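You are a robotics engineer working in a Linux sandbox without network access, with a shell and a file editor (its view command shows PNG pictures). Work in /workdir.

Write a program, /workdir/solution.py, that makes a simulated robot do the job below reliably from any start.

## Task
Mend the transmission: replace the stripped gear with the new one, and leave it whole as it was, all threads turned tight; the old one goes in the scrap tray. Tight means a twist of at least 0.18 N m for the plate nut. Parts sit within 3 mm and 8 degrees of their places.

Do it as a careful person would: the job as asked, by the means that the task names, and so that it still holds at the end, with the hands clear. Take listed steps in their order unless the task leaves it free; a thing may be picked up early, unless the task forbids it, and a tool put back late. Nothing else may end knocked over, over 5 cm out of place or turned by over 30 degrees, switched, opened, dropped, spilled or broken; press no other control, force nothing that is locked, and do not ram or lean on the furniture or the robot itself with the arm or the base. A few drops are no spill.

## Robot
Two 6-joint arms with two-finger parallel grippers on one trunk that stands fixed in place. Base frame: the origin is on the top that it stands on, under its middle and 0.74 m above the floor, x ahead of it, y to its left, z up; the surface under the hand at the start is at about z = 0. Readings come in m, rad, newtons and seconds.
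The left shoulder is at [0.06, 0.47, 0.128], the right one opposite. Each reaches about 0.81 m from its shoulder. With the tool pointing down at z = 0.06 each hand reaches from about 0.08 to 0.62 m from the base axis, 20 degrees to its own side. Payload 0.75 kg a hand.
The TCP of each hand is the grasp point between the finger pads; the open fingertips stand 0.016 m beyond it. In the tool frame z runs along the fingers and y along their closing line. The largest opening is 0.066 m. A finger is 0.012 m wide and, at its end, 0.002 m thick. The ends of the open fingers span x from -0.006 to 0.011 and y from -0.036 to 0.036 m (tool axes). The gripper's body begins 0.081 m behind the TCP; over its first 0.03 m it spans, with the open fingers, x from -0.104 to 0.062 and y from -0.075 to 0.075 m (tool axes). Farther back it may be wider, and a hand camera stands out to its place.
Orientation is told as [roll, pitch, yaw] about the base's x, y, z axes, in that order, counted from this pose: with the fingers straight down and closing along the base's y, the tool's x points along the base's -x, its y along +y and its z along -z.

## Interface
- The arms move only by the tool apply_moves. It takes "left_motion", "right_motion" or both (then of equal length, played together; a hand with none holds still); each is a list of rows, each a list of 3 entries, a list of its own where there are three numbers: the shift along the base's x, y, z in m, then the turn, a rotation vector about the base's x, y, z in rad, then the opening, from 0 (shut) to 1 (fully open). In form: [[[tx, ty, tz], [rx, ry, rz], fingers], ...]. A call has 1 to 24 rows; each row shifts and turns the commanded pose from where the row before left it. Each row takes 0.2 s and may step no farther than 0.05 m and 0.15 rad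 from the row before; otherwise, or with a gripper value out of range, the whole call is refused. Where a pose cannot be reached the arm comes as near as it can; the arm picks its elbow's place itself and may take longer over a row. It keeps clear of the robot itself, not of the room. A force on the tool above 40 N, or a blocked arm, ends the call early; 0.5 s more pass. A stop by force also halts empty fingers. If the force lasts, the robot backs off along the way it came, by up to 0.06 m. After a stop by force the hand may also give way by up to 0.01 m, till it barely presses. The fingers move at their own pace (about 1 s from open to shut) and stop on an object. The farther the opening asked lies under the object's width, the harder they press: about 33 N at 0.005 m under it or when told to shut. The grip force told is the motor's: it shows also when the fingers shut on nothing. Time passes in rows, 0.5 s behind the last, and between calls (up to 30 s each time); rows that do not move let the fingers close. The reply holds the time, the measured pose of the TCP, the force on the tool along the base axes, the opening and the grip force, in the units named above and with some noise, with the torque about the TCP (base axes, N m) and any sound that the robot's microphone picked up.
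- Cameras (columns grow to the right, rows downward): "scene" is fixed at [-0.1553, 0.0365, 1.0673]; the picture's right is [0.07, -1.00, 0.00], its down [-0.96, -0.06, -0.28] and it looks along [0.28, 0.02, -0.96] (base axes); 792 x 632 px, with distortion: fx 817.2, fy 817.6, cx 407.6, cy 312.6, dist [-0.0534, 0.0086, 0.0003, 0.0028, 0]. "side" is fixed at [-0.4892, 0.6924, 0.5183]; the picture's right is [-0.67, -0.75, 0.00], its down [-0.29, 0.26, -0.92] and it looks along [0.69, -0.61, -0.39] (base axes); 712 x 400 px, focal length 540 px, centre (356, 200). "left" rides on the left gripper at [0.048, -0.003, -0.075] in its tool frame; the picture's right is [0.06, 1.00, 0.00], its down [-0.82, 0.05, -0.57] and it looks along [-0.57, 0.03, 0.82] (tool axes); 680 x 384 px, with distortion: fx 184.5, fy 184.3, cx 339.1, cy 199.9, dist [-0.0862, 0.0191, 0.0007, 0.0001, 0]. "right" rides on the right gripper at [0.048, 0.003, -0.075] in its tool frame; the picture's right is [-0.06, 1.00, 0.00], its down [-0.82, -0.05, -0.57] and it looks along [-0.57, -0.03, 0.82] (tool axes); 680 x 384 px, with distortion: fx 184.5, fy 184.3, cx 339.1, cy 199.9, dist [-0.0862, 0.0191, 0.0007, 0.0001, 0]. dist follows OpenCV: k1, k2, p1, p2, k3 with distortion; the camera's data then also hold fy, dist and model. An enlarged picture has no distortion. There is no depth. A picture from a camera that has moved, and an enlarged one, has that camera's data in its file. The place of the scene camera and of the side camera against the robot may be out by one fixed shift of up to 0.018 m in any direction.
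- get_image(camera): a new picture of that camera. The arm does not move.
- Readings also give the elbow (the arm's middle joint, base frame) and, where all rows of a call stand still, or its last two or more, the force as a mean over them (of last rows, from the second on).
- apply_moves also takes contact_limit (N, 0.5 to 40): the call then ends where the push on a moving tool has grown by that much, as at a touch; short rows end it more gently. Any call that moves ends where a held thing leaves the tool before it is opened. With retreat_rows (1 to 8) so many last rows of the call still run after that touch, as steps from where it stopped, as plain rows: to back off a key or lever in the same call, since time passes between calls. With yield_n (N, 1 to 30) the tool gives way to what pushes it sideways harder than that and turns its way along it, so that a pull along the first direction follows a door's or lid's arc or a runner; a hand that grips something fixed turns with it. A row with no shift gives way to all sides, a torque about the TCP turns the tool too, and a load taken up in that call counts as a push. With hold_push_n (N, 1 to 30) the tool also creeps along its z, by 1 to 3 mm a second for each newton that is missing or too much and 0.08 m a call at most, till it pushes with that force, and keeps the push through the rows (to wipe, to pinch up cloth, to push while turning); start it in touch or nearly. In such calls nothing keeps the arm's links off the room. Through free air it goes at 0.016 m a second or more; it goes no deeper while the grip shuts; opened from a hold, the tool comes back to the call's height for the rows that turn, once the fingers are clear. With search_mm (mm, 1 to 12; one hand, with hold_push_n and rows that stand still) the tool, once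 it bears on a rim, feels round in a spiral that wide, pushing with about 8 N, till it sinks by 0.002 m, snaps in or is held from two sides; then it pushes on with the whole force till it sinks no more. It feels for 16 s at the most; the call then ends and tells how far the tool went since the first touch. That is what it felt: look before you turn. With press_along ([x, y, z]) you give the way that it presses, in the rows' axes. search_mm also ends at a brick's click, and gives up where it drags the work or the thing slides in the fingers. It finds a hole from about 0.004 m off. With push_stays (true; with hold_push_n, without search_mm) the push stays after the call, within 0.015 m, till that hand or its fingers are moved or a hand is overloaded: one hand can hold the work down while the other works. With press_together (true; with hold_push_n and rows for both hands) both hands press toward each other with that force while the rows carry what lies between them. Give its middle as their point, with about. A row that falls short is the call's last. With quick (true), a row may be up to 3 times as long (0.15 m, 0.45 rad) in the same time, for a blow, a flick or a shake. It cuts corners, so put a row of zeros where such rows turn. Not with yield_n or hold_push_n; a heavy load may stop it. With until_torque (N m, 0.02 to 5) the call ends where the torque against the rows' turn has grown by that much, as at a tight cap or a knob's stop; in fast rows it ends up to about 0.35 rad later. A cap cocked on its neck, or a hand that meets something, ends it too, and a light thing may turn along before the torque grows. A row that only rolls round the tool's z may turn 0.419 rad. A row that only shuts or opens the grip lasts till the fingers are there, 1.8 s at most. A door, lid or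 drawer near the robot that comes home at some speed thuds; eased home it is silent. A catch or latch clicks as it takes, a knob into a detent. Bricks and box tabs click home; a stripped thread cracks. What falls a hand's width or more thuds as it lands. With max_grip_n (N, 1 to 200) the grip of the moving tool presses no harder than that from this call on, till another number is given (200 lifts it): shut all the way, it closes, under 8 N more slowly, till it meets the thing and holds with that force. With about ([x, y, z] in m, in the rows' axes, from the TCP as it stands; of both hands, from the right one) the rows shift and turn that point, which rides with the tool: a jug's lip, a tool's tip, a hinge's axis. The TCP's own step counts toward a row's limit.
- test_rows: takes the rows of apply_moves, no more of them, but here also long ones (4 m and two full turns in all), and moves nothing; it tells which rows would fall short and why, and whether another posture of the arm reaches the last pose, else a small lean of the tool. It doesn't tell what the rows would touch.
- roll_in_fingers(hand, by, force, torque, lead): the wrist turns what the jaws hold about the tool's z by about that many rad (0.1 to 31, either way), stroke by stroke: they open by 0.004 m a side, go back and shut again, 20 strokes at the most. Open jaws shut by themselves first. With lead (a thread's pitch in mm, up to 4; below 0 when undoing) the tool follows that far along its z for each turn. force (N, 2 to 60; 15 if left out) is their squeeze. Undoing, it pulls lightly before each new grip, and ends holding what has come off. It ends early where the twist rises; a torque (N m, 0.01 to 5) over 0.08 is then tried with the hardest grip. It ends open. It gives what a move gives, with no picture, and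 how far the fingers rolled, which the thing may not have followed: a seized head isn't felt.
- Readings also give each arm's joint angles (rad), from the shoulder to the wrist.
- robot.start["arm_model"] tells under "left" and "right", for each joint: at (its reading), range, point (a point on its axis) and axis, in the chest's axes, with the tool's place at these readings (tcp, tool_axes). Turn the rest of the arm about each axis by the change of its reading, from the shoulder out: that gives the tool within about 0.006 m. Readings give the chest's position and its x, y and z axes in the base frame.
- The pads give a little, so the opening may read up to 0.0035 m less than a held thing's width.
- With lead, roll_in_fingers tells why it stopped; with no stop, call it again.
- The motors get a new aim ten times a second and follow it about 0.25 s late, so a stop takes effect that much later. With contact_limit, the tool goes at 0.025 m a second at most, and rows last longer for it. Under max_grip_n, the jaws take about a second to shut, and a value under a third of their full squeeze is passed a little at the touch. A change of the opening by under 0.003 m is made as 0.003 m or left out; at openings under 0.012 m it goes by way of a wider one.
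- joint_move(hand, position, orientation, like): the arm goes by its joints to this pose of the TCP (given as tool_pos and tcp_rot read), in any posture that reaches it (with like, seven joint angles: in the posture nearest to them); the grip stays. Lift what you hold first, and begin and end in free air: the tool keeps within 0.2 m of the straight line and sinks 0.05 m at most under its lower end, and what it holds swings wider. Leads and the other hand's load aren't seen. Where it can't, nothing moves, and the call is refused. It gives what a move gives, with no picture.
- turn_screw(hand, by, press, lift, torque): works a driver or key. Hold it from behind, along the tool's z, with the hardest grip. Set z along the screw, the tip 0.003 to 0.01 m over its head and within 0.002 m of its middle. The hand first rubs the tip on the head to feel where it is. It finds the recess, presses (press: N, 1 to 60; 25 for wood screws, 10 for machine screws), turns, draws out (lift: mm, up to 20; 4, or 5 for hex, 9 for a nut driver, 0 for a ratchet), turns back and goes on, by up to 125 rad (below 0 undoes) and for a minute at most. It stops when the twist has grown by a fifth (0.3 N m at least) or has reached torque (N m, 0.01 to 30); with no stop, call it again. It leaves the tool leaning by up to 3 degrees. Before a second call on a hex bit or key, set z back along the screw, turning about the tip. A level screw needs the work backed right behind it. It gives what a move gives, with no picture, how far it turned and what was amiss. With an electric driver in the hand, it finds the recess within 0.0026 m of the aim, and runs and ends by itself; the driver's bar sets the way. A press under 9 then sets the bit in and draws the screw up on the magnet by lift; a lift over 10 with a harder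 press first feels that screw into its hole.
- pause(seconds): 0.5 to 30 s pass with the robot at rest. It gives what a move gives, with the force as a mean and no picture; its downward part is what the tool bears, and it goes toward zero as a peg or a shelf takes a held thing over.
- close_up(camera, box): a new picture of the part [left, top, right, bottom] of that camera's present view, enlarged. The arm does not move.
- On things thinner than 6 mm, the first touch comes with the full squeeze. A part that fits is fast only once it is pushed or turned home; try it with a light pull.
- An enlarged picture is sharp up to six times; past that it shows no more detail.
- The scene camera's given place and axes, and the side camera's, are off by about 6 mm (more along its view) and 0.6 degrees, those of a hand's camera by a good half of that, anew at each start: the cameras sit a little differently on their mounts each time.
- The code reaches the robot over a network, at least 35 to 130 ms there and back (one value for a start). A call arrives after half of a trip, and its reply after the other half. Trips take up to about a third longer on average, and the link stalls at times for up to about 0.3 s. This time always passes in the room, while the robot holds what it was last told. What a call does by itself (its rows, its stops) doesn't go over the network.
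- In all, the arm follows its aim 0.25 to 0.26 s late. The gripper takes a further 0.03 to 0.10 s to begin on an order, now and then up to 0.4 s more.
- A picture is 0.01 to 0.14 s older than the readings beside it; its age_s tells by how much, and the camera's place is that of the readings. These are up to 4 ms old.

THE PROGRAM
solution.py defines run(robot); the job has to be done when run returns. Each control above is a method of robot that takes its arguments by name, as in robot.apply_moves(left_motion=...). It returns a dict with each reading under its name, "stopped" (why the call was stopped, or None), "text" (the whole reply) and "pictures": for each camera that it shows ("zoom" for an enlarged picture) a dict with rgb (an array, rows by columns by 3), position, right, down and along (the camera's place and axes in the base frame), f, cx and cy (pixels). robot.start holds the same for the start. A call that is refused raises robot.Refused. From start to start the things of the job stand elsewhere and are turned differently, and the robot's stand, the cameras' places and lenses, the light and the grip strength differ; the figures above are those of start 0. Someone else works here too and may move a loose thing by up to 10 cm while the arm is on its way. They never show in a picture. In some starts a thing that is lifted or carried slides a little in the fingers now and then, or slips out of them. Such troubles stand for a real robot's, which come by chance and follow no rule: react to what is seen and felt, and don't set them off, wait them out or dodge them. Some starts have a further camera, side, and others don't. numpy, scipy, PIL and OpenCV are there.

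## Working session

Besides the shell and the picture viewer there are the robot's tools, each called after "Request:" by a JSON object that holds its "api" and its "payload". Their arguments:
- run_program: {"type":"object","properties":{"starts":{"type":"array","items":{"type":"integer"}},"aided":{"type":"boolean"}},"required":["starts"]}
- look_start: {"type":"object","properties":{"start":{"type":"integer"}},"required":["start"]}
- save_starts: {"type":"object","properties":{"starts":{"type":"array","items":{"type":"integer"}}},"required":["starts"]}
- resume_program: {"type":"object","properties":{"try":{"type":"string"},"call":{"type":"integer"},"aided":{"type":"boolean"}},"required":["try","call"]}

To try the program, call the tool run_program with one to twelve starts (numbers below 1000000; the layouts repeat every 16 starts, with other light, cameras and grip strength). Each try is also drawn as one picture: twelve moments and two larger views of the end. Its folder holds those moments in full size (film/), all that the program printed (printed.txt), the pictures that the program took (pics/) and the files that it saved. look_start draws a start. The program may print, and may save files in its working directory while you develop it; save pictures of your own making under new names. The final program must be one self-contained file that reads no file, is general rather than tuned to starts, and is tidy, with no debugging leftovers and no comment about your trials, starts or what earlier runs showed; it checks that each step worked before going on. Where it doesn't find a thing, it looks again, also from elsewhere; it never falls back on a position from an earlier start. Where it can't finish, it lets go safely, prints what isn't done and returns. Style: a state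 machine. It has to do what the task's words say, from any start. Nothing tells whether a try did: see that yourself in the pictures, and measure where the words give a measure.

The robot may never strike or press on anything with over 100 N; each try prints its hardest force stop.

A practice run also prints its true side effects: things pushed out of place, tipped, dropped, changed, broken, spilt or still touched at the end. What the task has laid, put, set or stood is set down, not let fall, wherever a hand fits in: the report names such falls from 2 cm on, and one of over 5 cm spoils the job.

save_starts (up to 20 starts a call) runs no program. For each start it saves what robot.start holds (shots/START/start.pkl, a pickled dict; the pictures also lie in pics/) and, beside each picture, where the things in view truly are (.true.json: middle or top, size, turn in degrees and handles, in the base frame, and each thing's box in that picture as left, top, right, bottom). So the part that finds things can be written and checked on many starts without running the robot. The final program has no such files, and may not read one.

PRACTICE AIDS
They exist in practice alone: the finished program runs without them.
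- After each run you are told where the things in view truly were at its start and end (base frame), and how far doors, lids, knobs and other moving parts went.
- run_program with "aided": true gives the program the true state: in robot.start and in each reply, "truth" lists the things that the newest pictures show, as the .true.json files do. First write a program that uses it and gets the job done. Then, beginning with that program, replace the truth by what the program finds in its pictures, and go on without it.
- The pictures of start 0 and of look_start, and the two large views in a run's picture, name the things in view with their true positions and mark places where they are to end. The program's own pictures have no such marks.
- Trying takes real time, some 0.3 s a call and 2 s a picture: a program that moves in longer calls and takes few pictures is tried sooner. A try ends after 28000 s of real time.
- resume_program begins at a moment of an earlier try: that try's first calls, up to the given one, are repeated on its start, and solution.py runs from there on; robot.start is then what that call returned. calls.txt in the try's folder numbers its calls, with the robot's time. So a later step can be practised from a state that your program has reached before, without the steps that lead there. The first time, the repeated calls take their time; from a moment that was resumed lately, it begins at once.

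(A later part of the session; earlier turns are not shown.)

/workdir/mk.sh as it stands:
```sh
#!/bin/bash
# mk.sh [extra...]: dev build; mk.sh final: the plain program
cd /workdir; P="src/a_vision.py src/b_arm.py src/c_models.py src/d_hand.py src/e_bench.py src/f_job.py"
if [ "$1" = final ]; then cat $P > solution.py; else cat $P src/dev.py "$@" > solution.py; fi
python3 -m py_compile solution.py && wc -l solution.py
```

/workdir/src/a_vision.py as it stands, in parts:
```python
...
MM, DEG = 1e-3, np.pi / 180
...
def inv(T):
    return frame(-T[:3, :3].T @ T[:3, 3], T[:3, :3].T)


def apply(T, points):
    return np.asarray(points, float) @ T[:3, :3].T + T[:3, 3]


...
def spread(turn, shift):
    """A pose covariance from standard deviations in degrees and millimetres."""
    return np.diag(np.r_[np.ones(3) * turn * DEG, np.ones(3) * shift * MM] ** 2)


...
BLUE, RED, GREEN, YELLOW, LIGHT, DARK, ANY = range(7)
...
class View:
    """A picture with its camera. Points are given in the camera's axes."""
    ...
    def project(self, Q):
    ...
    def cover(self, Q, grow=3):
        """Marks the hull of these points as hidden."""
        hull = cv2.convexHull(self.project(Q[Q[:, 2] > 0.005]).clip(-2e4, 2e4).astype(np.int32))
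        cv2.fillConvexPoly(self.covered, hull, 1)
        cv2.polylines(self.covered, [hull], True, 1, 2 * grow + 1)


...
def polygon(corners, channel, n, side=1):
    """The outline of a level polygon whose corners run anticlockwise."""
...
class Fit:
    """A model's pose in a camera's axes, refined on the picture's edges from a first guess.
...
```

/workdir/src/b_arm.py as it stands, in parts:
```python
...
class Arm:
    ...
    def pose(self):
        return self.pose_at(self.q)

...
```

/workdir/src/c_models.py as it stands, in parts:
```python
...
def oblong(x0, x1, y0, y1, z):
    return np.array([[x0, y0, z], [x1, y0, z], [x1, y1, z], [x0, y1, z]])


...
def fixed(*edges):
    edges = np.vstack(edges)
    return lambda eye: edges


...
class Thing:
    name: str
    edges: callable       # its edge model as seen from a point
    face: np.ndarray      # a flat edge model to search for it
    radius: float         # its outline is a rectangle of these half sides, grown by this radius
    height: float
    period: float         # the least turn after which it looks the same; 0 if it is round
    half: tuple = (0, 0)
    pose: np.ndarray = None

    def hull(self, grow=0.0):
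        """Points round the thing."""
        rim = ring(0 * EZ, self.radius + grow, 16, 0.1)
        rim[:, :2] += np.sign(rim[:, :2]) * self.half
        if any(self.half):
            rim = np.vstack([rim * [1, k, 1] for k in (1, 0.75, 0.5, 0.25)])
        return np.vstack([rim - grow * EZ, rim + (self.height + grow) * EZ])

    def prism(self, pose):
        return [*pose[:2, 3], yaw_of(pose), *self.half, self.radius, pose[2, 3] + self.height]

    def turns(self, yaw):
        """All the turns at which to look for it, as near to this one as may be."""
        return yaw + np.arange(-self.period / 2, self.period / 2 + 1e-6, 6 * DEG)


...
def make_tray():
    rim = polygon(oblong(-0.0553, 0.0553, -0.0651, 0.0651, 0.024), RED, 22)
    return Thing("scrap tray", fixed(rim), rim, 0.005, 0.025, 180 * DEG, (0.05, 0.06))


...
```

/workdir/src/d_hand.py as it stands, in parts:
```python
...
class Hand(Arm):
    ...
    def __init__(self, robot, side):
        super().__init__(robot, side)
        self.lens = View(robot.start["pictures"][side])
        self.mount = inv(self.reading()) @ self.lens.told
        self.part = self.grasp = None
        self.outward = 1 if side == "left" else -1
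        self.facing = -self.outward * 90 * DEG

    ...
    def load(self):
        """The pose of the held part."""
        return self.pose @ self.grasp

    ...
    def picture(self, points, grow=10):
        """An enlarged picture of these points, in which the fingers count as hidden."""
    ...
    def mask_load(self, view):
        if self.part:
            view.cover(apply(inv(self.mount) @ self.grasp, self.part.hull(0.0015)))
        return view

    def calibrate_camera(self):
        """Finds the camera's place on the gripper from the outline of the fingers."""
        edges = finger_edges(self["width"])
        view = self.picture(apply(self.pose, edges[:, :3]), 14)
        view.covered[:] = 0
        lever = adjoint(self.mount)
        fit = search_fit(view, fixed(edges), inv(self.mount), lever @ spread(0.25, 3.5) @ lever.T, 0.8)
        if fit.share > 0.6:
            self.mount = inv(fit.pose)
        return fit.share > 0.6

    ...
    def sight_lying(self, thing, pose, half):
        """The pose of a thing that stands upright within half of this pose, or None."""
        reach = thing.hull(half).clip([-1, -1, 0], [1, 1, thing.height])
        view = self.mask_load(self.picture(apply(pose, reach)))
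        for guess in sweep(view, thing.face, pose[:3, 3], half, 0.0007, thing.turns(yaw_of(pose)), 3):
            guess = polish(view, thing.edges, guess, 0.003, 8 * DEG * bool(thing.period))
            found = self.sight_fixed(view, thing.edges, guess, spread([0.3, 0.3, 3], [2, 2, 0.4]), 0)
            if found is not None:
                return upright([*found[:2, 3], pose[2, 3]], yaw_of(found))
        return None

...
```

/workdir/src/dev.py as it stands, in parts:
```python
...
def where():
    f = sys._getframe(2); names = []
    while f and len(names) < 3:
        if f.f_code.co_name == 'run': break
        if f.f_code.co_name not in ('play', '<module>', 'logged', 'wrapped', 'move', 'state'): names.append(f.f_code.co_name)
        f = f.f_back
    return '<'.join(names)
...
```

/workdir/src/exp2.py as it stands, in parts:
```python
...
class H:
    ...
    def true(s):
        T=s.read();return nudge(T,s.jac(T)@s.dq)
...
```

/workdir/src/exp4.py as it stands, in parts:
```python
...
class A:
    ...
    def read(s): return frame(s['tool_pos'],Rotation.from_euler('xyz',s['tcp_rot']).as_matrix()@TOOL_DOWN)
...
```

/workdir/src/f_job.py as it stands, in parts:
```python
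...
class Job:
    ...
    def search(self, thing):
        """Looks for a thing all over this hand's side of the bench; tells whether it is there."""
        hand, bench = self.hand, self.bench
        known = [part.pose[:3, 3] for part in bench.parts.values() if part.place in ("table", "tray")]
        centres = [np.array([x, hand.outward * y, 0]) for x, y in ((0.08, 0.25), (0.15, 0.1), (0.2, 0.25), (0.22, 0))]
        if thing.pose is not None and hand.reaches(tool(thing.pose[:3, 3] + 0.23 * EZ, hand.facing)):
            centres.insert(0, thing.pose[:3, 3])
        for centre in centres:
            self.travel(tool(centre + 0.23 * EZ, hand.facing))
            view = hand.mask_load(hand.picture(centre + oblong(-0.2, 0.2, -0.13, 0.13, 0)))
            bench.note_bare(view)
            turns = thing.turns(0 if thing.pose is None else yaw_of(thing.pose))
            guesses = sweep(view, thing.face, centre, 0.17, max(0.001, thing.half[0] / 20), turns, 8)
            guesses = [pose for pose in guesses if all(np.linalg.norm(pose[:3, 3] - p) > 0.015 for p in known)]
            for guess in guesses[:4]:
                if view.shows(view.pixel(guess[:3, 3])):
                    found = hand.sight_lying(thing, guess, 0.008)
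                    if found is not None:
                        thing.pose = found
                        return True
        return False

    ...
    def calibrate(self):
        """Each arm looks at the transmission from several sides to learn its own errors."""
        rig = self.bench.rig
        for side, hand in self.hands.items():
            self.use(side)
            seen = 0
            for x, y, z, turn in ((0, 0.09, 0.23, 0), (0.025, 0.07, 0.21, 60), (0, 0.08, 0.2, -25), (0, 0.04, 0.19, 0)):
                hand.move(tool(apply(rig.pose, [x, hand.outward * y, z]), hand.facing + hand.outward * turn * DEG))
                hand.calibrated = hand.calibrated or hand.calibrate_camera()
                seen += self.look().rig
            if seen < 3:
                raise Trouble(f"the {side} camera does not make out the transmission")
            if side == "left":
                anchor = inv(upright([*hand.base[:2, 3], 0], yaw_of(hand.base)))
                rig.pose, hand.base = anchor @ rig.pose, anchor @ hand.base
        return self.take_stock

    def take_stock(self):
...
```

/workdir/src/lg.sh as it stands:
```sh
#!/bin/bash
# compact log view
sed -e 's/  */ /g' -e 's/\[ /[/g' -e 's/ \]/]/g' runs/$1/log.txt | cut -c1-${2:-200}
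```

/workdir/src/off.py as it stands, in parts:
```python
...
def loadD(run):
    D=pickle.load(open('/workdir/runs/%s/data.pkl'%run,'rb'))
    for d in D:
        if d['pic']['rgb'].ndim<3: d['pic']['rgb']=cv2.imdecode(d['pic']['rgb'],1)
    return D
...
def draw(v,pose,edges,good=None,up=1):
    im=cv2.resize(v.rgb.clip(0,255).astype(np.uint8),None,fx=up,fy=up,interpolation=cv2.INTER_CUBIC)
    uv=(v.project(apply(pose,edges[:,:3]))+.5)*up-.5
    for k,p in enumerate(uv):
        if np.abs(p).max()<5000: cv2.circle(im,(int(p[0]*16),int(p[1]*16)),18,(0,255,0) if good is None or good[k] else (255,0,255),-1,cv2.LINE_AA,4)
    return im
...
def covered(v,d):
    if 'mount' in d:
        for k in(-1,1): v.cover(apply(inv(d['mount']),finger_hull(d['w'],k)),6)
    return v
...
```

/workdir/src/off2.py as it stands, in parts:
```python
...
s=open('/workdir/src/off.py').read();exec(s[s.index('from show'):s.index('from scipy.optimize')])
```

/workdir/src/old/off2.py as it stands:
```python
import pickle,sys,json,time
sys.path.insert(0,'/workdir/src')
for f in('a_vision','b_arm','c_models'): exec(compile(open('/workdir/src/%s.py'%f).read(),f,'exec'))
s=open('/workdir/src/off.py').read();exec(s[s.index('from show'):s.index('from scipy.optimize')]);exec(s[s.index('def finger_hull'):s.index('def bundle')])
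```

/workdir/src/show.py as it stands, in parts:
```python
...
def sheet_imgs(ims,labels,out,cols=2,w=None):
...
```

```bash
cd /workdir; src/lg.sh 017_start3 150 | sed -e 's/ F \[.*//'; for s in 0 10 12; do echo; src/lg.sh 017_start$s 170 | grep -v '^[0-9]* [lr] '; done
```

```text
1 l __init__<__init__<__init__ t0 [263. 119.2 300.4] [0.7 0.4 -0.1] lag [0. 0. 0.]
1 r __init__<__init__<__init__ t0 [397. -469.3 292.9] [0. 0.7 0.1] lag [0. 0. 0.]
===== 1 wake 
2 l resync<wake t1 [262.8 119.5 300.4] [0.8 0.5 -0.2] lag [0.4 -0.2 0.]
3 l wake t3 [116.9 303.8 263.1] [0.5 -1.1 -89.8] lag [2. 0.2 1.3]
4 calibrate_camera True share 0.99 n 111 strain 4.5 fits 2 0.8s [0.1 -0. -0.4 -2.4 -4.6 1.1]
5 r resync<wake t4 [397.1 -469.4 292.9] [-0. 0.7 0.1] lag [-0.1 0.1 0.]
6 r wake t7 [118.2 -301.8 260.] [-0.2 -0.1 89.8] lag [2.2 2.3 0.]
7 calibrate_camera True share 0.98 n 110 strain 3.2 fits 2 1.1s [0. 0.1 -0.1 2.1 1.9 5.3]
===== 7 find_rig 
8 l find_rig t9 [154.7 97. 245.2] [-0.4 0.7 -90.2] lag [-1.8 -1.5 5.2]
9 sight_fixed True share 0.86 n 321 strain 2.7 fits 1 0.0s moved [8. 9.2 -2.6] [-2.36 2.97 -1.68]
===== 9 calibrate 
10 l calibrate t11 [137.6 160.3 232.1] [0.1 -0.2 -90.2] lag [-3.2 0.5 4.6]
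11 sight_fixed True share 0.84 n 328 strain 1.3 fits 1 0.0s moved [-1.7 2. -0.6] [0.07 -0.21 0.05]
12 l calibrate t12 [160.7 139.4 206.3] [0.3 0.1 -30.1] lag [2.8 -4.3 5.7]
13 sight_fixed True share 0.89 n 303 strain 7.1 fits 1 0.0s moved [0.9 0.3 0.5] [0.19 -0.2 0.03]
14 l calibrate t14 [135.7 147.4 200.8] [-0.1 -0.2 -114.8] lag [-0.8 1.8 7.2]
15 sight_fixed True share 0.75 n 237 strain 3.8 fits 2 0.3s moved [0.1 0.6 -0.1] [0.07 0.08 -0.03]
16 l calibrate t16 [138.7 109.6 187.7] [0.1 0.4 -90.] lag [0.7 -4.8 6.8]
17 sight_fixed True share 0.82 n 312 strain 2.7 fits 1 0.0s moved [0.3 -0.6 0.2] [0.01 -0.03 -0.18]
18 l travel<stand_by<use t17 [138.8 220.4 192.8] [0.1 -0.6 -90.2] lag [0.3 2.1 4.4]
19 l travel<stand_by<use t18 [119.5 300. 240.8] [0.4 -0.4 -90.] lag [1.1 3.2 2.6]
20 r calibrate t21 [147. -21.5 223.9] [0.4 0.3 90.] lag [-1.3 2. 9.3]
21 sight_fixed True share 0.77 n 290 strain 4.0 fits 6 1.4s moved [1.7 14.4 -4.6] [3.97 0.17 -0.21]
22 r calibrate t24 [169.3 0.6 211.4] [0.1 -0.4 30.5] lag [0.8 0.5 6.9]
23 sight_fixed True share 0.82 n 254 strain 0.6 fits 1 0.0s moved [-0.1 0.3 0.1] [-0.08 -0.02 0.03]
24 r calibrate t25 [144.1 -13.8 197.] [0.4 0.1 114.6] lag [-2.7 -2.2 15.6]
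25 sight_fixed True share 0.76 n 238 strain 7.3 fits 2 0.3s moved [0.5 -0.7 -0.2] [-0.05 0.22 -0.13]
26 r calibrate t27 [143.2 25. 193.] [-0.2 0.1 90.1] lag [-1.4 2.8 6.5]
27 sight_fixed True share 0.72 n 258 strain 0.4 fits 1 0.0s moved [0.1 0.3 -0.1] [0. 0.02 0.08]
===== 27 take_stock 
28 r travel<search<take_stock t29 [139. -220.1 196.2] [-0.2 -0.9 90.1] lag [-0.5 -1.7 1.4]
29 r travel<search<take_stock t30 [79.7 -249.8 232.4] [0.3 -0.6 89.8] lag [-0.7 0.8 4.9]
31 sight_lying scrap tray True share 0.88 n 59 strain 10.9 fits 1 0.8s moved [2.4 -0.6 -6.3] [-0.04 0.36 -0.] at [227.3 -213.7 0.] 1.3 off [-0.2 -1.2 
32 r travel<stand_by<use t32 [141.9 -217.9 186.8] [-0.1 0.8 90.] lag [0.9 2.1 2.8]
33 r travel<stand_by<use t33 [117.1 -303.9 243.5] [-0.2 -0.8 89.9] lag [1.5 2.2 2.7]
34 l travel<search<take_stock t34 [141.6 223.6 186.2] [-0.3 0.6 -89.8] lag [0.3 -8.3 6.4]
35 l travel<search<take_stock t35 [81.8 249.6 235.3] [0.1 -0.5 -89.5] lag [-1.9 -1.6 6.5]
37 sight_lying new gear True share 1.00 n 258 strain 0.1 fits 1 0.7s moved [-0.1 0.2 0.7] [-0. -0.06 0.] at [73. 300.9 0.] -24.0 off [0. -0.1 0.]
===== 37 choose 
===== 37 grip_on_rig left nut

===== 1 wake 
4 calibrate_camera True share 0.99 n 111 strain 1.9 fits 2 1.3s [-0. 0.2 -0. 3. -1.7 -0.9]
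7 calibrate_camera True share 0.88 n 98 strain 2.2 fits 2 1.1s [0.1 -0.2 0. -1.4 3.8 -2.1]
===== 7 find_rig 
9 sight_fixed True share 0.85 n 339 strain 0.5 fits 1 0.0s moved [1.7 -2.1 1.4] [-0.46 -1.09 -0.86]
===== 9 calibrate 
11 sight_fixed True share 0.89 n 354 strain 1.4 fits 1 0.0s moved [0.3 1.4 0.5] [0.11 -0.2 -0.01]
13 sight_fixed True share 0.92 n 314 strain 4.3 fits 1 0.0s moved [0. -0.8 -0.1] [0.04 0.08 -0.07]
15 sight_fixed True share 0.76 n 209 strain 1.3 fits 1 0.0s moved [0. -0. 0.1] [-0.04 -0.01 0.32]
17 sight_fixed True share 0.83 n 318 strain 3.6 fits 1 0.0s moved [0.7 -0.6 0.1] [-0.01 -0.03 -0.27]
21 sight_fixed True share 0.87 n 308 strain 2.7 fits 2 0.3s moved [5.8 -4. 2.4] [-1.48 0.36 -4.17]
23 sight_fixed True share 0.95 n 291 strain 2.6 fits 1 0.0s moved [0.4 0.2 -0.1] [-0.05 0.1 0.]
25 sight_fixed True share 0.80 n 258 strain 1.7 fits 1 0.0s moved [0. -0.2 -0.] [0.04 0.06 -0.08]
27 sight_fixed True share 0.86 n 312 strain 0.9 fits 1 0.0s moved [-0.1 0.1 0.2] [0.01 0.04 0.11]
===== 27 take_stock 
31 sight_lying scrap tray True share 0.98 n 65 strain 4.1 fits 1 0.7s moved [0.5 -0.3 -4.7] [-0.02 0.43 -0.05] at [225.8 -221. 0.] 0.8 off [0.8 -1. 0.]
37 sight_lying new gear True share 1.00 n 258 strain 0.1 fits 1 0.6s moved [-0. 0.1 0.3] [-0. 0. -0.] at [-8.4 254.4 0.] 15.8 off [-0.4 0.4 0.]
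===== 37 choose 
===== 37 grip_on_rig left nut

===== 1 wake 
4 calibrate_camera True share 0.99 n 111 strain 1.0 fits 2 1.3s [0.1 0.1 -0.1 -0.5 -0.9 -1.8]
7 calibrate_camera True share 1.00 n 112 strain 3.2 fits 2 1.1s [-0. -0.1 -0.1 -1.9 -0.1 -5.5]
===== 7 find_rig 
9 sight_fixed True share 0.78 n 309 strain 1.6 fits 1 0.0s moved [4.6 2.6 -3.3] [-1.24 0.88 -1.64]
===== 9 calibrate 
11 sight_fixed True share 0.85 n 344 strain 0.9 fits 1 0.0s moved [0.1 0.9 1.3] [-0.01 -0.21 0.04]
13 sight_fixed True share 0.91 n 304 strain 3.8 fits 1 0.0s moved [0.2 -0. 0.2] [0.09 0.1 -0.13]
15 sight_fixed True share 0.82 n 270 strain 2.1 fits 1 0.0s moved [0.2 0.3 -0.1] [-0.03 0.05 -0.]
17 sight_fixed True share 0.87 n 320 strain 3.5 fits 1 0.0s moved [0.3 -0.5 -0.8] [0. 0.09 -0.08]
21 sight_fixed True share 0.87 n 323 strain 1.0 fits 2 0.3s moved [9.9 5.3 -1.8] [2.41 0.22 -0.75]
23 sight_fixed True share 0.94 n 315 strain 2.0 fits 1 0.0s moved [-0.4 0.9 0.2] [0.09 0.03 -0.06]
25 sight_fixed True share 0.83 n 249 strain 0.4 fits 1 0.0s moved [0.2 -0.2 -0.1] [-0.02 0.04 0.02]
27 sight_fixed True share 0.85 n 320 strain 0.6 fits 1 0.0s moved [0.1 0.2 -0.1] [0.02 0.03 -0.02]
===== 27 take_stock 
31 sight_lying scrap tray True share 0.95 n 63 strain 8.6 fits 1 0.8s moved [1.8 -0.4 -5.6] [-0.02 0.41 -0.01] at [231.7 -218.7 0.] 1.0 off [-0.8 1.3 0.]
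37 sight_lying new gear True share 0.97 n 249 strain 0.2 fits 1 0.7s moved [-0. -0.1 -0.3] [-0. 0.01 0.] at [0.6 240.7 0.] -0.6 off [1.6 0.7 0.]
===== 37 choose 
===== 37 grip_on_rig left nut

===== 1 wake 
4 calibrate_camera True share 1.00 n 112 strain 4.0 fits 2 1.2s [-0.1 -0. 0.4 2.5 -0.7 -2.4]
7 calibrate_camera True share 0.99 n 111 strain 2.6 fits 2 1.1s [0.1 -0.1 0.1 2.1 1.9 -3.7]
===== 7 find_rig 
9 sight_fixed True share 0.84 n 332 strain 1.1 fits 1 0.0s moved [-1. 2.4 -0.8] [0.48 0.51 -1.36]
===== 9 calibrate 
11 sight_fixed True share 0.86 n 340 strain 0.4 fits 1 0.0s moved [-1.2 0.7 -0.7] [0.07 0.07 0.04]
13 sight_fixed True share 0.93 n 305 strain 2.3 fits 1 0.0s moved [0.4 -0.1 0.2] [0.11 -0.04 0.05]
15 sight_fixed True share 0.80 n 256 strain 1.1 fits 1 0.0s moved [-0. -0.4 0.3] [0.01 -0.02 0.06]
17 sight_fixed True share 0.89 n 338 strain 6.2 fits 1 0.0s moved [1.1 -0.7 0.4] [-0.01 -0.04 -0.1]
21 sight_fixed True share 0.82 n 304 strain 1.1 fits 2 0.3s moved [4.9 -3.6 2.9] [0.24 0.76 -3.02]
23 sight_fixed True share 0.90 n 291 strain 3.7 fits 1 0.0s moved [-0.2 0.3 -0.3] [-0.11 0.12 0.18]
25 sight_fixed True share 0.75 n 251 strain 3.2 fits 1 0.0s moved [0.2 -0.2 0.] [0.08 -0. -0.35]
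27 sight_fixed True share 0.80 n 292 strain 5.1 fits 1 0.0s moved [-0.2 0.7 -1.] [-0.01 0.01 0.31]
===== 27 take_stock 
31 sight_lying scrap tray False share 0.01 n 1 strain 0.0 fits 1 0.8s moved [0. 0. 0.] [0. 0. 0.]
32 sight_lying scrap tray False share 0.04 n 3 strain 0.2 fits 1 1.2s moved [0. 0. 0.] [0. 0. 0.]
33 sight_lying scrap tray False share 0.20 n 16 strain 0.0 fits 1 0.8s moved [0. 0. 0.] [0. 0. 0.]
34 sight_lying scrap tray False share 0.02 n 2 strain 0.1 fits 1 0.9s moved [0. 0. 0.] [0. 0. 0.]
38 sight_lying scrap tray True share 0.67 n 48 strain 0.9 fits 1 0.8s moved [-0.1 0.9 -1.8] [-0.04 0.2 -0.06] at [240.2 -5.2 0.] 3.9 off [2.7 2.3 0.]
44 sight_lying new gear True share 1.00 n 258 strain 0.1 fits 1 0.9s moved [0. -0. -0.2] [0.01 0.08 0.] at [96.8 262.6 0.] 9.4 off [-0.2 0.6 0.]
===== 44 choose 
===== 44 grip_on_rig left nut
```

```bash
cd /workdir; cat src/off2.py; python3 - <<'E'
import sys; sys.argv=['x']
exec(open('/workdir/src/off2.py').read())
ims=[];tags=[]
for r,n in (('017_start0',31),('017_start3',31),('017_start10',31),('017_start12',38)):
    d=[d for d in loadD(r) if d['n']==n][0]; v=View(d['pic'])
    ims.append(draw(v,d['pose'],d['edges'],d['good'])); tags.append(r)
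sheet_imgs(ims,tags,'/tmp/s.png',2,640)
E
```

```text
import pickle,sys,json,time
sys.path.insert(0,'/workdir/src')
for f in('a_vision','b_arm','c_models','d_hand','e_bench','f_job'): exec(compile(open('/workdir/src/%s.py'%f).read(),f,'exec'))
s=open('/workdir/src/off.py').read();exec(s[s.index('from show'):s.index('from scipy.optimize')])
```

View /tmp/s.png

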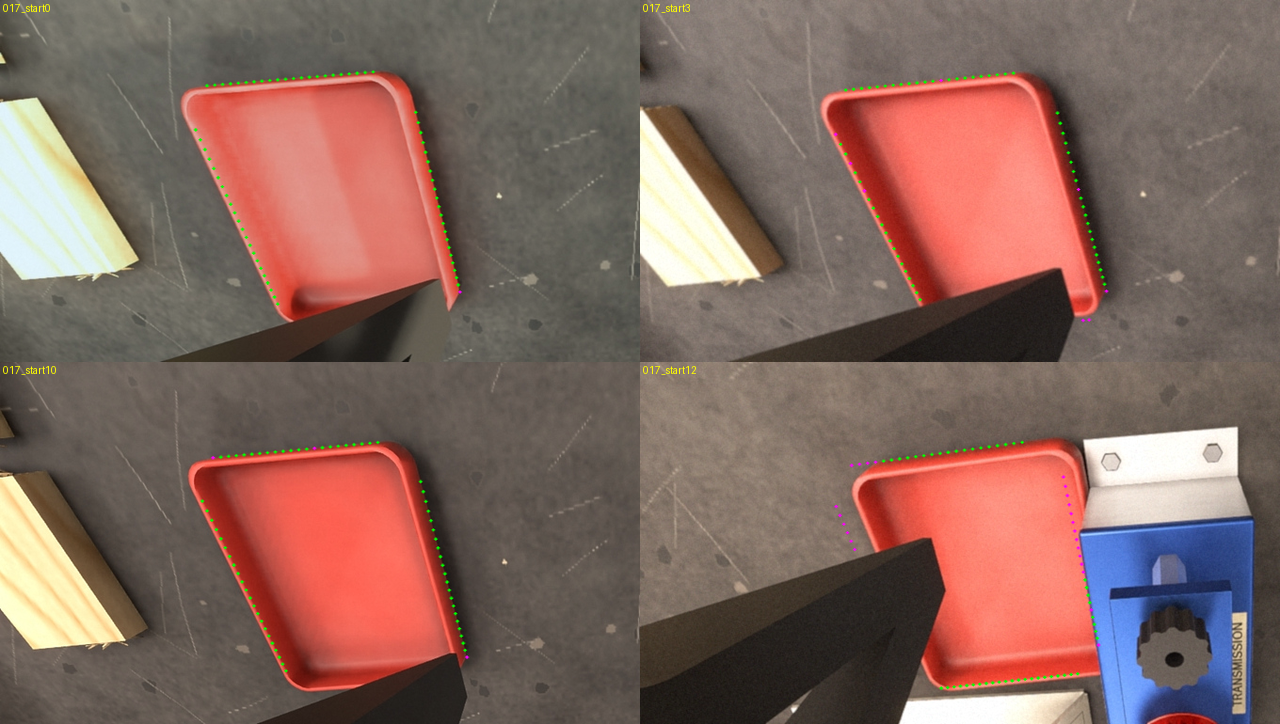

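```bash
cd /workdir; python3 - <<'E'
import json
for t in json.load(open('shots/0/pics/000_scene.true.json')) if True else []:
    pass
E
ls shots/0 shots/0/pics; python3 -c "
import json,glob
d=json.load(open(glob.glob('/workdir/shots/0/pics/*scene*.true.json')[0]))
for t in (d if isinstance(d,list) else d.get('things',d)):
    if 'tray' in str(t): print(t)
"
python3 - <<'E'
import sys; sys.argv=['x']
exec(open('/workdir/src/off2.py').read())
def model(a,b,z,taper):
    rim=polygon(oblong(-a,a,-b,b,z),RED,22); foot=polygon(oblong(-a+taper,a-taper,-b+taper,b-taper,0.001),RED,22)
    def edges(eye):
        near=np.einsum('ij,ij->i',np.cross(rim[:,3:6],rim[:,:3]-foot[:,:3]),eye-rim[:,:3])>0
        return np.where(near[:,None],foot,rim)
    return edges
DD=[[d for d in loadD(r) if d['n']==n and 'lying' in d['tag']][0] for r,n in (('017_start0',31),('017_start3',31),('017_start10',31))]
for taper in (0,.002,.004,.006):
  for a,b in ((.0553,.0651),(.056,.066),(.055,.065)):
    out=[]
    for d in DD:
        v=View(d['pic']); v.covered=np.unpackbits(d['covered'])[:v.covered.size].reshape(v.covered.shape)
        cam=d['true']@d['mount']
        f=Fit(v,model(a,b,.025,taper),d['pose'],spread([.3,.3,3],[5,5,10]))
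        out.append((round(f.share,2),((cam@f.pose)[:3,3]*1e3).round(1)))
    print(taper,a,b,out)
E
```

```text
shots/0:
pics
start.pkl

shots/0/pics:
000_left.json
000_left.png
000_left.true.json
000_right.json
000_right.png
000_right.true.json
000_scene.json
000_scene.png
000_scene.true.json
000_side.json
000_side.png
000_side.true.json
{'name': 'scrap tray', 'top': [0.225, -0.22, 0.004], 'size': [0.118, 0.098], 'yaw': -90.0}
{'name': 'scrap tray', 'centre': [0.225, -0.22, 0.013], 'size': [0.13, 0.11, 0.025], 'yaw': -90.0, 'tilt': 0, 'foot_top_z': [0.0, 0.025], 'box': [568, 234, 667, 319]}
0 0.0553 0.0651 [(0.64, array([ 224. , -218.6,    9.4])), (0.66, array([ 227.8, -210.3,    2.3])), (0.64, array([ 230.2, -215.5,    7.9]))]
0 0.056 0.066 [(0.61, array([ 225.3, -217.6,    6.6])), (0.69, array([ 229.8, -209.2,   -1.2])), (0.64, array([ 230.1, -214.5,    7.1]))]
0 0.055 0.065 [(0.67, array([ 224.4, -218.7,    9.1])), (0.67, array([ 227.4, -210.5,    3.3])), (0.64, array([ 229.5, -215.7,    9.2]))]
0.002 0.0553 0.0651 [(0.7, array([ 221.8, -219.6,   12.3])), (0.69, array([ 224.7, -211.7,    6.5])), (0.61, array([ 229.8, -216.9,    8.5]))]
0.002 0.056 0.066 [(0.73, array([ 223.5, -218.5,    9.1])), (0.67, array([ 226.7, -210.6,    2.9])), (0.59, array([ 231.5, -215.8,    5.3]))]
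0.002 0.055 0.065 [(0.73, array([ 221.2, -219.7,   13.5])), (0.67, array([ 225.9, -211.7,    5.3])), (0.62, array([ 229.2, -217.1,    9.7]))]
0.004 0.0553 0.0651 [(0.95, array([ 230.4, -219. ,    0.5])), (0.82, array([ 229.3, -211.3,    0.4])), (0.9, array([ 235.5, -216.3,    0.9]))]
0.004 0.056 0.066 [(0.76, array([ 228.2, -218.2,    2.6])), (0.86, array([ 231. , -210.2,   -2.8])), (0.65, array([ 232.8, -215.7,    3.5]))]
0.004 0.055 0.065 [(0.97, array([ 229.7, -219.1,    2. ])), (0.76, array([ 226. , -211.7,    5.1])), (0.91, array([ 234.6, -216.5,    2.4]))]
0.006 0.0553 0.0651 [(0.97, array([ 226.8, -219.2,    5.5])), (0.97, array([ 228.9, -211.3,    0.9])), (0.94, array([ 231.8, -216.7,    5.8]))]
0.006 0.056 0.066 [(0.97, array([ 228.6, -218.1,    2. ])), (0.94, array([ 230.7, -210.2,   -2.4])), (0.94, array([ 233.6, -215.6,    2.4]))]
0.006 0.055 0.065 [(0.95, array([ 226. , -219.4,    7. ])), (0.93, array([ 228.1, -211.5,    2.4])), (0.94, array([ 231. , -216.9,    7.3]))]
```

```bash
cd /workdir; cat > src/ed.py <<'E'
class Ed:
    def __init__(s, p): s.p='/workdir/src/'+p+'.py'; s.s=open(s.p).read()
    def __call__(s, a, b):
        assert s.s.count(a)==1, (s.s.count(a), a)
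        s.s=s.s.replace(a,b); open(s.p,'w').write(s.s)
E
python3 - <<'E'
exec(open('/workdir/src/ed.py').read())
rep=Ed('c_models')
rep('''    rim = polygon(oblong(-0.0553, 0.0553, -0.0651, 0.0651, 0.024), RED, 22)
    return Thing("scrap tray", fixed(rim), rim, 0.005, 0.025, 180 * DEG, (0.05, 0.06))
''','''    rim, foot = (polygon(oblong(-a, a, -b, b, z), RED, 22) for a, b, z in ((0.0557, 0.0657, 0.025), (0.0497, 0.0597, 0.001)))

    def outline(eye):
        wall_shows = (np.cross(rim[:, 3:6], rim[:, :3] - foot[:, :3]) * (eye - rim[:, :3])).sum(1) > 0
        return np.where(wall_shows[:, None], foot, rim)
    return Thing("scrap tray", outline, rim, 0.005, 0.025, 180 * DEG, (0.05, 0.06), doubt=4)
''')
rep('''    pose: np.ndarray = None
''','''    doubt: float = 0.4    # mm by which its model may be out in height
    pose: np.ndarray = None
''')
rep=Ed('d_hand')
rep('''        self.part = self.grasp = None
''','''        self.part = self.grasp = self.blind = None
        self.calibrated = False
''')
rep('''    def calibrate_camera(self''','''    def bench_picture(self, points):
        """A picture of the bench top, in which the load and the transmission count as hidden too."""
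        view = self.mask_load(self.picture(points))
        view.cover(apply(inv(self.camera), self.blind))
        return view

    def calibrate_camera(self''')
rep('''view = self.mask_load(self.picture(apply(pose, reach)))''','''view = self.bench_picture(apply(pose, reach))''')
rep('''[2, 2, 0.4]''','''[2, 2, thing.doubt]''')
rep=Ed('a_vision')
rep('''        hull = cv2.convexHull(self.project(Q[Q[:, 2] > 0.005]).clip(-2e4, 2e4).astype(np.int32))
        cv2.fillConvexPoly(self.covered, hull, 1)
        cv2.polylines(self.covered, [hull], True, 1, 2 * grow + 1)
''','''        Q = Q[Q[:, 2] > 0.005]
        if len(Q):
            hull = cv2.convexHull(self.project(Q).clip(-2e4, 2e4).astype(np.int32))
            cv2.fillConvexPoly(self.covered, hull, 1)
            cv2.polylines(self.covered, [hull], True, 1, 2 * grow + 1)
''')
rep=Ed('f_job')
rep('''view = hand.mask_load(hand.picture(centre + oblong(-0.2, 0.2, -0.13, 0.13, 0)))''','''view = hand.bench_picture(centre + oblong(-0.2, 0.2, -0.13, 0.13, 0))''')
rep('''                rig.pose, hand.base = anchor @ rig.pose, anchor @ hand.base
''','''                rig.pose, hand.base = anchor @ rig.pose, anchor @ hand.base
            hand.blind = apply(rig.pose, oblong(-0.037, 0.037, -0.105, 0.105, 0.064))
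''')
E
cat > src/run.py <<'E'
STOP=lambda job,name:job.troubles>5
E
./mk.sh src/run.py
```

```text
1703 solution.py
```

Request:
{"api": "run_program", "payload": {"starts": [0,3,6,12]}}

```text
start 0: the program ran to its end; ended at 1137 s after 853 calls; force stops 0; side effects: none; picture: runs/018_start0/film.png
truly, at the start (base frame, m): new gear middle [-0.012, 0.256, 0.006], turned -105.0 degrees; brass pinion middle [0.14, 0.074, 0.094], turned -90.0 degrees; output gear middle [0.14, 0.036, 0.09], turned -90.0 degrees; bearing plate middle [0.14, 0.06, 0.112], turned -90.0 degrees; output pulley middle [0.14, 0.036, 0.126], turned -90.0 degrees; plate nut middle [0.14, 0.146, 0.127], turned -90.0 degrees; plate nut middle [0.14, -0.026, 0.127], turned -90.0 degrees; shaft keeper middle [0.14, 0.036, 0.144], turned -90.0 degrees; stripped gear middle [0.14, 0.074, 0.076], turned -90.0 degrees; scrap tray top [0.225, -0.22, 0.004], turned -90.0 degrees; leaflet middle [0.307, 0.302, 0.133], turned -91.0 degrees; scrap tray middle [0.225, -0.22, 0.013], turned -90.0 degrees; pine blank middle [0.4, -0.24, 0.01], turned 91.0 degrees; wood screw middle [0.57, -0.09, 0.076], turned to 0.0 degrees (shut 0.0, open 3240.0); cordless driver middle [0.533, 0.188, 0.028], turned 90.0 degrees; pine blank middle [0.4, -0.35, 0.01], turned 83.0 degrees
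truly, at the end (base frame, m): new gear middle [0.14, 0.073, 0.076], turned -90.0 degrees; brass pinion middle [0.14, 0.074, 0.094], turned -90.0 degrees; output gear middle [0.14, 0.036, 0.09], turned -90.0 degrees; bearing plate middle [0.139, 0.061, 0.112], turned -90.0 degrees; output pulley middle [0.14, 0.036, 0.126], turned -90.0 degrees; plate nut middle [0.14, 0.146, 0.127], turned 58.0 degrees; plate nut middle [0.14, -0.026, 0.127], turned 13.0 degrees; shaft keeper middle [0.14, 0.036, 0.144], turned -67.0 degrees; stripped gear middle [0.225, -0.217, 0.01], turned 110.0 degrees; scrap tray top [0.226, -0.219, 0.004], turned -90.0 degrees; leaflet middle [0.307, 0.302, 0.133], turned -91.0 degrees; scrap tray middle [0.226, -0.219, 0.013], turned -90.0 degrees; pine blank middle [0.4, -0.35, 0.01], turned 83.0 degrees; pine blank middle [0.4, -0.24, 0.01], turned 91.0 degrees
truly, parts that move: wood screw turns from 0 (shut) to 3240 (open) degrees: 0 at the start, 0 to 0 on the way, 0 at the end; cordless driver trigger slides from 0 (shut) to 7 (open) mm: -0 at the start, -0 to -0 on the way, -0 at the end
The transmission is mended and the stripped gear lies in the scrap tray.
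calls 854 real 880 s

start 3: the program ran to its end; ended at 1214 s after 942 calls; force stops 2, the hardest at 42 N; side effects: none; picture: runs/018_start3/film.png
truly, at the start (base frame, m): new gear middle [0.077, 0.296, 0.006], turned 34.0 degrees; brass pinion middle [0.14, 0.074, 0.094], turned -90.0 degrees; output gear middle [0.14, 0.036, 0.09], turned -90.0 degrees; bearing plate middle [0.14, 0.06, 0.112], turned -90.0 degrees; output pulley middle [0.14, 0.036, 0.126], turned -90.0 degrees; plate nut middle [0.14, 0.146, 0.127], turned -90.0 degrees; plate nut middle [0.14, -0.026, 0.127], turned -90.0 degrees; shaft keeper middle [0.14, 0.036, 0.144], turned -90.0 degrees; stripped gear middle [0.14, 0.074, 0.076], turned -90.0 degrees; scrap tray top [0.225, -0.22, 0.004], turned -90.0 degrees; leaflet middle [0.29, 0.317, 0.133], turned -87.0 degrees; pine blank middle [0.4, -0.35, 0.01], turned 83.0 degrees; cordless driver middle [0.533, 0.187, 0.028], turned 90.0 degrees; pine blank middle [0.4, -0.24, 0.01], turned 91.0 degrees; wood screw middle [0.57, -0.21, 0.076], turned to 0.0 degrees (shut 0.0, open 3240.0); wood block middle [0.226, -0.7, 0.039], turned -125.0 degrees
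truly, at the end (base frame, m): new gear middle [0.14, 0.073, 0.076], turned 30.0 degrees; brass pinion middle [0.14, 0.074, 0.094], turned -90.0 degrees; output gear middle [0.14, 0.036, 0.09], turned -90.0 degrees; bearing plate middle [0.14, 0.061, 0.112], turned -90.0 degrees; output pulley middle [-0.028, -0.205, 0.009], turned -92.0 degrees; plate nut middle [0.14, 0.146, 0.127], turned 62.0 degrees; plate nut middle [0.14, -0.026, 0.131], turned 137.0 degrees; shaft keeper middle [0.123, -0.185, 0.008], turned -2.0 degrees; stripped gear middle [0.226, -0.217, 0.01], turned 118.0 degrees; scrap tray top [0.226, -0.219, 0.004], turned -90.0 degrees; leaflet middle [0.29, 0.317, 0.133], turned -87.0 degrees; scrap tray middle [0.226, -0.219, 0.013], turned -90.0 degrees; pine blank middle [0.4, -0.24, 0.01], turned 91.0 degrees; cordless driver middle [0.533, 0.187, 0.028], turned 90.0 degrees; pine blank middle [0.4, -0.35, 0.01], turned 83.0 degrees; wood screw middle [0.57, -0.09, 0.076], turned to 0.0 degrees (shut 0.0, open 3240.0)
truly, parts that move: wood screw turns from 0 (shut) to 3240 (open) degrees: 0 at the start, 0 to 0 on the way, 0 at the end; cordless driver trigger slides from 0 (shut) to 7 (open) mm: -0 at the start, -0 to -0 on the way, -0 at the end; wood screw turns from 0 (shut) to 3240 (open) degrees: 0 at the start, 0 to 0 on the way, 0 at the end; wood screw turns from 0 (shut) to 3240 (open) degrees: 0 at the start, 0 to 0 on the way, 0 at the end
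fit: the right arm was stopped: stopped in row 1 (right hand): the force on the tool passed its limit at 42 N (the readings are from after the stop); the commanded pose is now the measured one
recover: the right arm was stopped: stopped in row 2 (right hand): the force on the tool passed its limit at 40 N (the readings are from after the stop); the commanded pose is now the measured one
check_seat: the right nut stands 2.7 mm proud
unscrew: the right nut does not turn
recover: the right arm cannot reach [ 0.143 -0.019  0.19 ]
recover: the right arm cannot reach [ 0.143 -0.019  0.19 ]
calls 943 real 983 s

start 6: the program ran to its end; ended at 1094 s after 824 calls; force stops 0; side effects: none; picture: runs/018_start6/film.png
truly, at the start (base frame, m): new gear middle [0.053, 0.194, 0.006], turned 144.0 degrees; brass pinion middle [0.14, 0.074, 0.094], turned -90.0 degrees; output gear middle [0.14, 0.036, 0.09], turned -90.0 degrees; bearing plate middle [0.14, 0.06, 0.112], turned -90.0 degrees; output pulley middle [0.14, 0.036, 0.126], turned -90.0 degrees; plate nut middle [0.14, 0.146, 0.127], turned -90.0 degrees; plate nut middle [0.14, -0.026, 0.127], turned -90.0 degrees; shaft keeper middle [0.14, 0.036, 0.144], turned -90.0 degrees; stripped gear middle [0.14, 0.074, 0.076], turned -90.0 degrees; scrap tray top [0.225, -0.22, 0.004], turned -90.0 degrees; leaflet middle [0.304, 0.298, 0.133], turned -90.0 degrees; scrap tray middle [0.225, -0.22, 0.013], turned -90.0 degrees; pine blank middle [0.4, -0.24, 0.01], turned 91.0 degrees; cordless driver middle [0.533, 0.188, 0.028], turned 90.0 degrees; wood screw middle [0.57, -0.21, 0.076], turned to 0.0 degrees (shut 0.0, open 3240.0); pine blank middle [0.4, -0.35, 0.01], turned 83.0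 degrees
truly, at the end (base frame, m): new gear middle [0.14, 0.074, 0.076], turned -150.0 degrees; brass pinion middle [0.14, 0.074, 0.094], turned -90.0 degrees; output gear middle [0.14, 0.036, 0.09], turned -90.0 degrees; bearing plate middle [0.14, 0.06, 0.112], turned -90.0 degrees; output pulley middle [0.14, 0.036, 0.126], turned -90.0 degrees; plate nut middle [0.14, 0.146, 0.127], turned 52.0 degrees; plate nut middle [0.14, -0.026, 0.127], turned 47.0 degrees; shaft keeper middle [0.14, 0.036, 0.144], turned -90.0 degrees; stripped gear middle [0.226, -0.22, 0.01], turned 107.0 degrees; scrap tray top [0.226, -0.219, 0.004], turned -90.0 degrees; leaflet middle [0.304, 0.298, 0.133], turned -90.0 degrees; scrap tray middle [0.226, -0.219, 0.013], turned -90.0 degrees; pine blank middle [0.4, -0.35, 0.01], turned 83.0 degrees; pine blank middle [0.4, -0.24, 0.01], turned 91.0 degrees; wood block middle [0.177, -0.666, 0.023], turned -125.0 degrees; cordless driver trigger middle [0.496, 0.187, 0.028], slid to -0.0 (shut 0.0, open 0.007)
truly, parts that move: wood screw turns from 0 (shut) to 3240 (open) degrees: 0 at the start, 0 to 0 on the way, 0 at the end; cordless driver trigger slides from 0 (shut) to 7 (open) mm: -0 at the start, -0 to -0 on the way, -0 at the end
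The transmission is mended and the stripped gear lies in the scrap tray.
calls 825 real 845 s

start 12: the program ran to its end; ended at 612 s after 445 calls; force stops 0; side effects: gearbox worn is still touched; picture: runs/018_start12/film.png
truly, at the start (base frame, m): lower sleeve middle [0.14, 0.036, 0.077], turned -90.0 degrees; new gear middle [0.101, 0.264, 0.006], turned 128.0 degrees; brass pinion middle [0.14, 0.074, 0.094], turned -90.0 degrees; output gear middle [0.14, 0.036, 0.09], turned -90.0 degrees; bearing plate middle [0.14, 0.06, 0.112], turned -90.0 degrees; output pulley middle [0.14, 0.036, 0.126], turned -90.0 degrees; plate nut middle [0.14, 0.146, 0.127], turned -90.0 degrees; plate nut middle [0.14, -0.026, 0.127], turned -90.0 degrees; shaft keeper middle [0.14, 0.036, 0.144], turned -90.0 degrees; stripped gear middle [0.14, 0.074, 0.076], turned -90.0 degrees; scrap tray top [0.231, -0.002, 0.004], turned 93.0 degrees; leaflet middle [0.295, 0.298, 0.133], turned -91.0 degrees; driver chuck middle [0.45, 0.281, 0.028], turned to 0.0 degrees (shut 0.0, open 360.0); cordless driver trigger middle [0.496, 0.187, 0.028], slid to -0.0 (shut 0.0, open 0.007); cordless driver middle [0.533, 0.187, 0.028], turned 90.0 degrees; pine blank middle [0.4, -0.35, 0.01], turned 83.0 degrees
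truly, at the end (base frame, m): lower sleeve middle [0.14, 0.036, 0.077], turned -90.0 degrees; new gear middle [0.101, 0.264, 0.006], turned 128.0 degrees; brass pinion middle [0.018, 0.233, 0.012], turned -91.0 degrees; output gear middle [0.14, -0.216, 0.006], turned -92.0 degrees; gear spacer middle [-0.04, -0.3, 0.005], turned -91.0 degrees; bearing plate middle [0.045, -0.214, 0.005], turned -92.0 degrees; output pulley middle [0.135, -0.288, 0.009], turned -91.0 degrees; plate nut middle [0.019, 0.292, 0.01], turned -67.0 degrees; plate nut middle [-0.035, -0.211, 0.01], turned 5.0 degrees; shaft keeper middle [-0.037, -0.261, 0.008], turned -92.0 degrees; stripped gear middle [0.234, 0.005, 0.01], turned -31.0 degrees; scrap tray top [0.233, 0.004, 0.004], turned 93.0 degrees; scrap tray middle [0.233, 0.004, 0.012], turned 93.0 degrees; leaflet middle [0.295, 0.298, 0.133], turned -91.0 degrees; pine blank middle [0.4, -0.24, 0.01], turned 91.0 degrees; cordless driver middle [0.533, 0.187, 0.028], turned 90.0 degrees
truly, parts that move: driver chuck turns from 0 (shut) to 360 (open) degrees: 0 at the start, 0 to 0 on the way, 0 at the end; cordless driver trigger slides from 0 (shut) to 7 (open) mm: -0 at the start, -0 to -0 on the way, -0 at the end; wood screw turns from 0 (shut) to 3240 (open) degrees: 0 at the start, 0 to 0 on the way, 0 at the end
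scrap: the place for the old gear is not free
scrap: the place for the old gear is not free
scrap: the place for the old gear is not free
scrap: the place for the old gear is not free
scrap: the place for the old gear is not free
scrap: the place for the old gear is not free
calls 446 real 486 s
```

```bash
cd /workdir; cat > src/lg.sh <<'E'
#!/bin/bash
# compact log view: lg.sh RUN [from to]
sed -e 's/  */ /g' -e 's/\[ /[/g' -e 's/ \]/]/g' -e 's/stopped in row/row/' -e 's/; the commanded pose.*//' -e 's/(the readings.*//' runs/$1/log.txt | awk -v a=${2:-0} -v b=${3:-99999} '{n=($1=="====="||$1=="!!!!!")?$2:$1; if(n+0>=a && n+0<=b) print}' | cut -c1-${4:-230}
E
src/lg.sh 018_start3 | grep -n '=====\|!!!!!' | tail -32;
```

```text
668:===== 572 check_seat plate
672:===== 575 choose plate
676:===== 578 pick_up left nut
687:===== 588 check_grasp left nut
689:===== 589 fit left nut
701:===== 598 tighten left nut
754:===== 650 check_seat left nut
758:===== 653 choose left nut
763:===== 657 pick_up right nut
773:===== 666 check_grasp right nut
775:===== 667 fit right nut
863:!!!!! 742 fit the right arm was stopped: row 1 (right hand): the force on the tool passed its limit at 42 N 
864:===== 742 recover right nut
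866:!!!!! 743 recover the right arm was stopped: row 2 (right hand): the force on the tool passed its limit at 40 N 
867:===== 743 recover right nut
870:===== 745 choose right nut
871:===== 745 find right nut
875:===== 748 choose right nut
876:===== 748 grip_on_rig right nut
888:===== 759 tighten right nut
1053:===== 923 check_seat right nut
1057:!!!!! 926 check_seat the right nut stands 2.7 mm proud
1058:===== 926 recover right nut
1061:===== 928 choose right nut
1062:===== 928 grip_on_rig right nut
1076:===== 941 unscrew right nut
1078:!!!!! 942 unscrew the right nut does not turn
1079:===== 942 recover right nut
1081:!!!!! 943 recover the right arm cannot reach [0.143 -0.019 0.19]
1082:===== 943 recover right nut
1083:!!!!! 943 recover the right arm cannot reach [0.143 -0.019 0.19]
1084:===== 943 recover right nut
```

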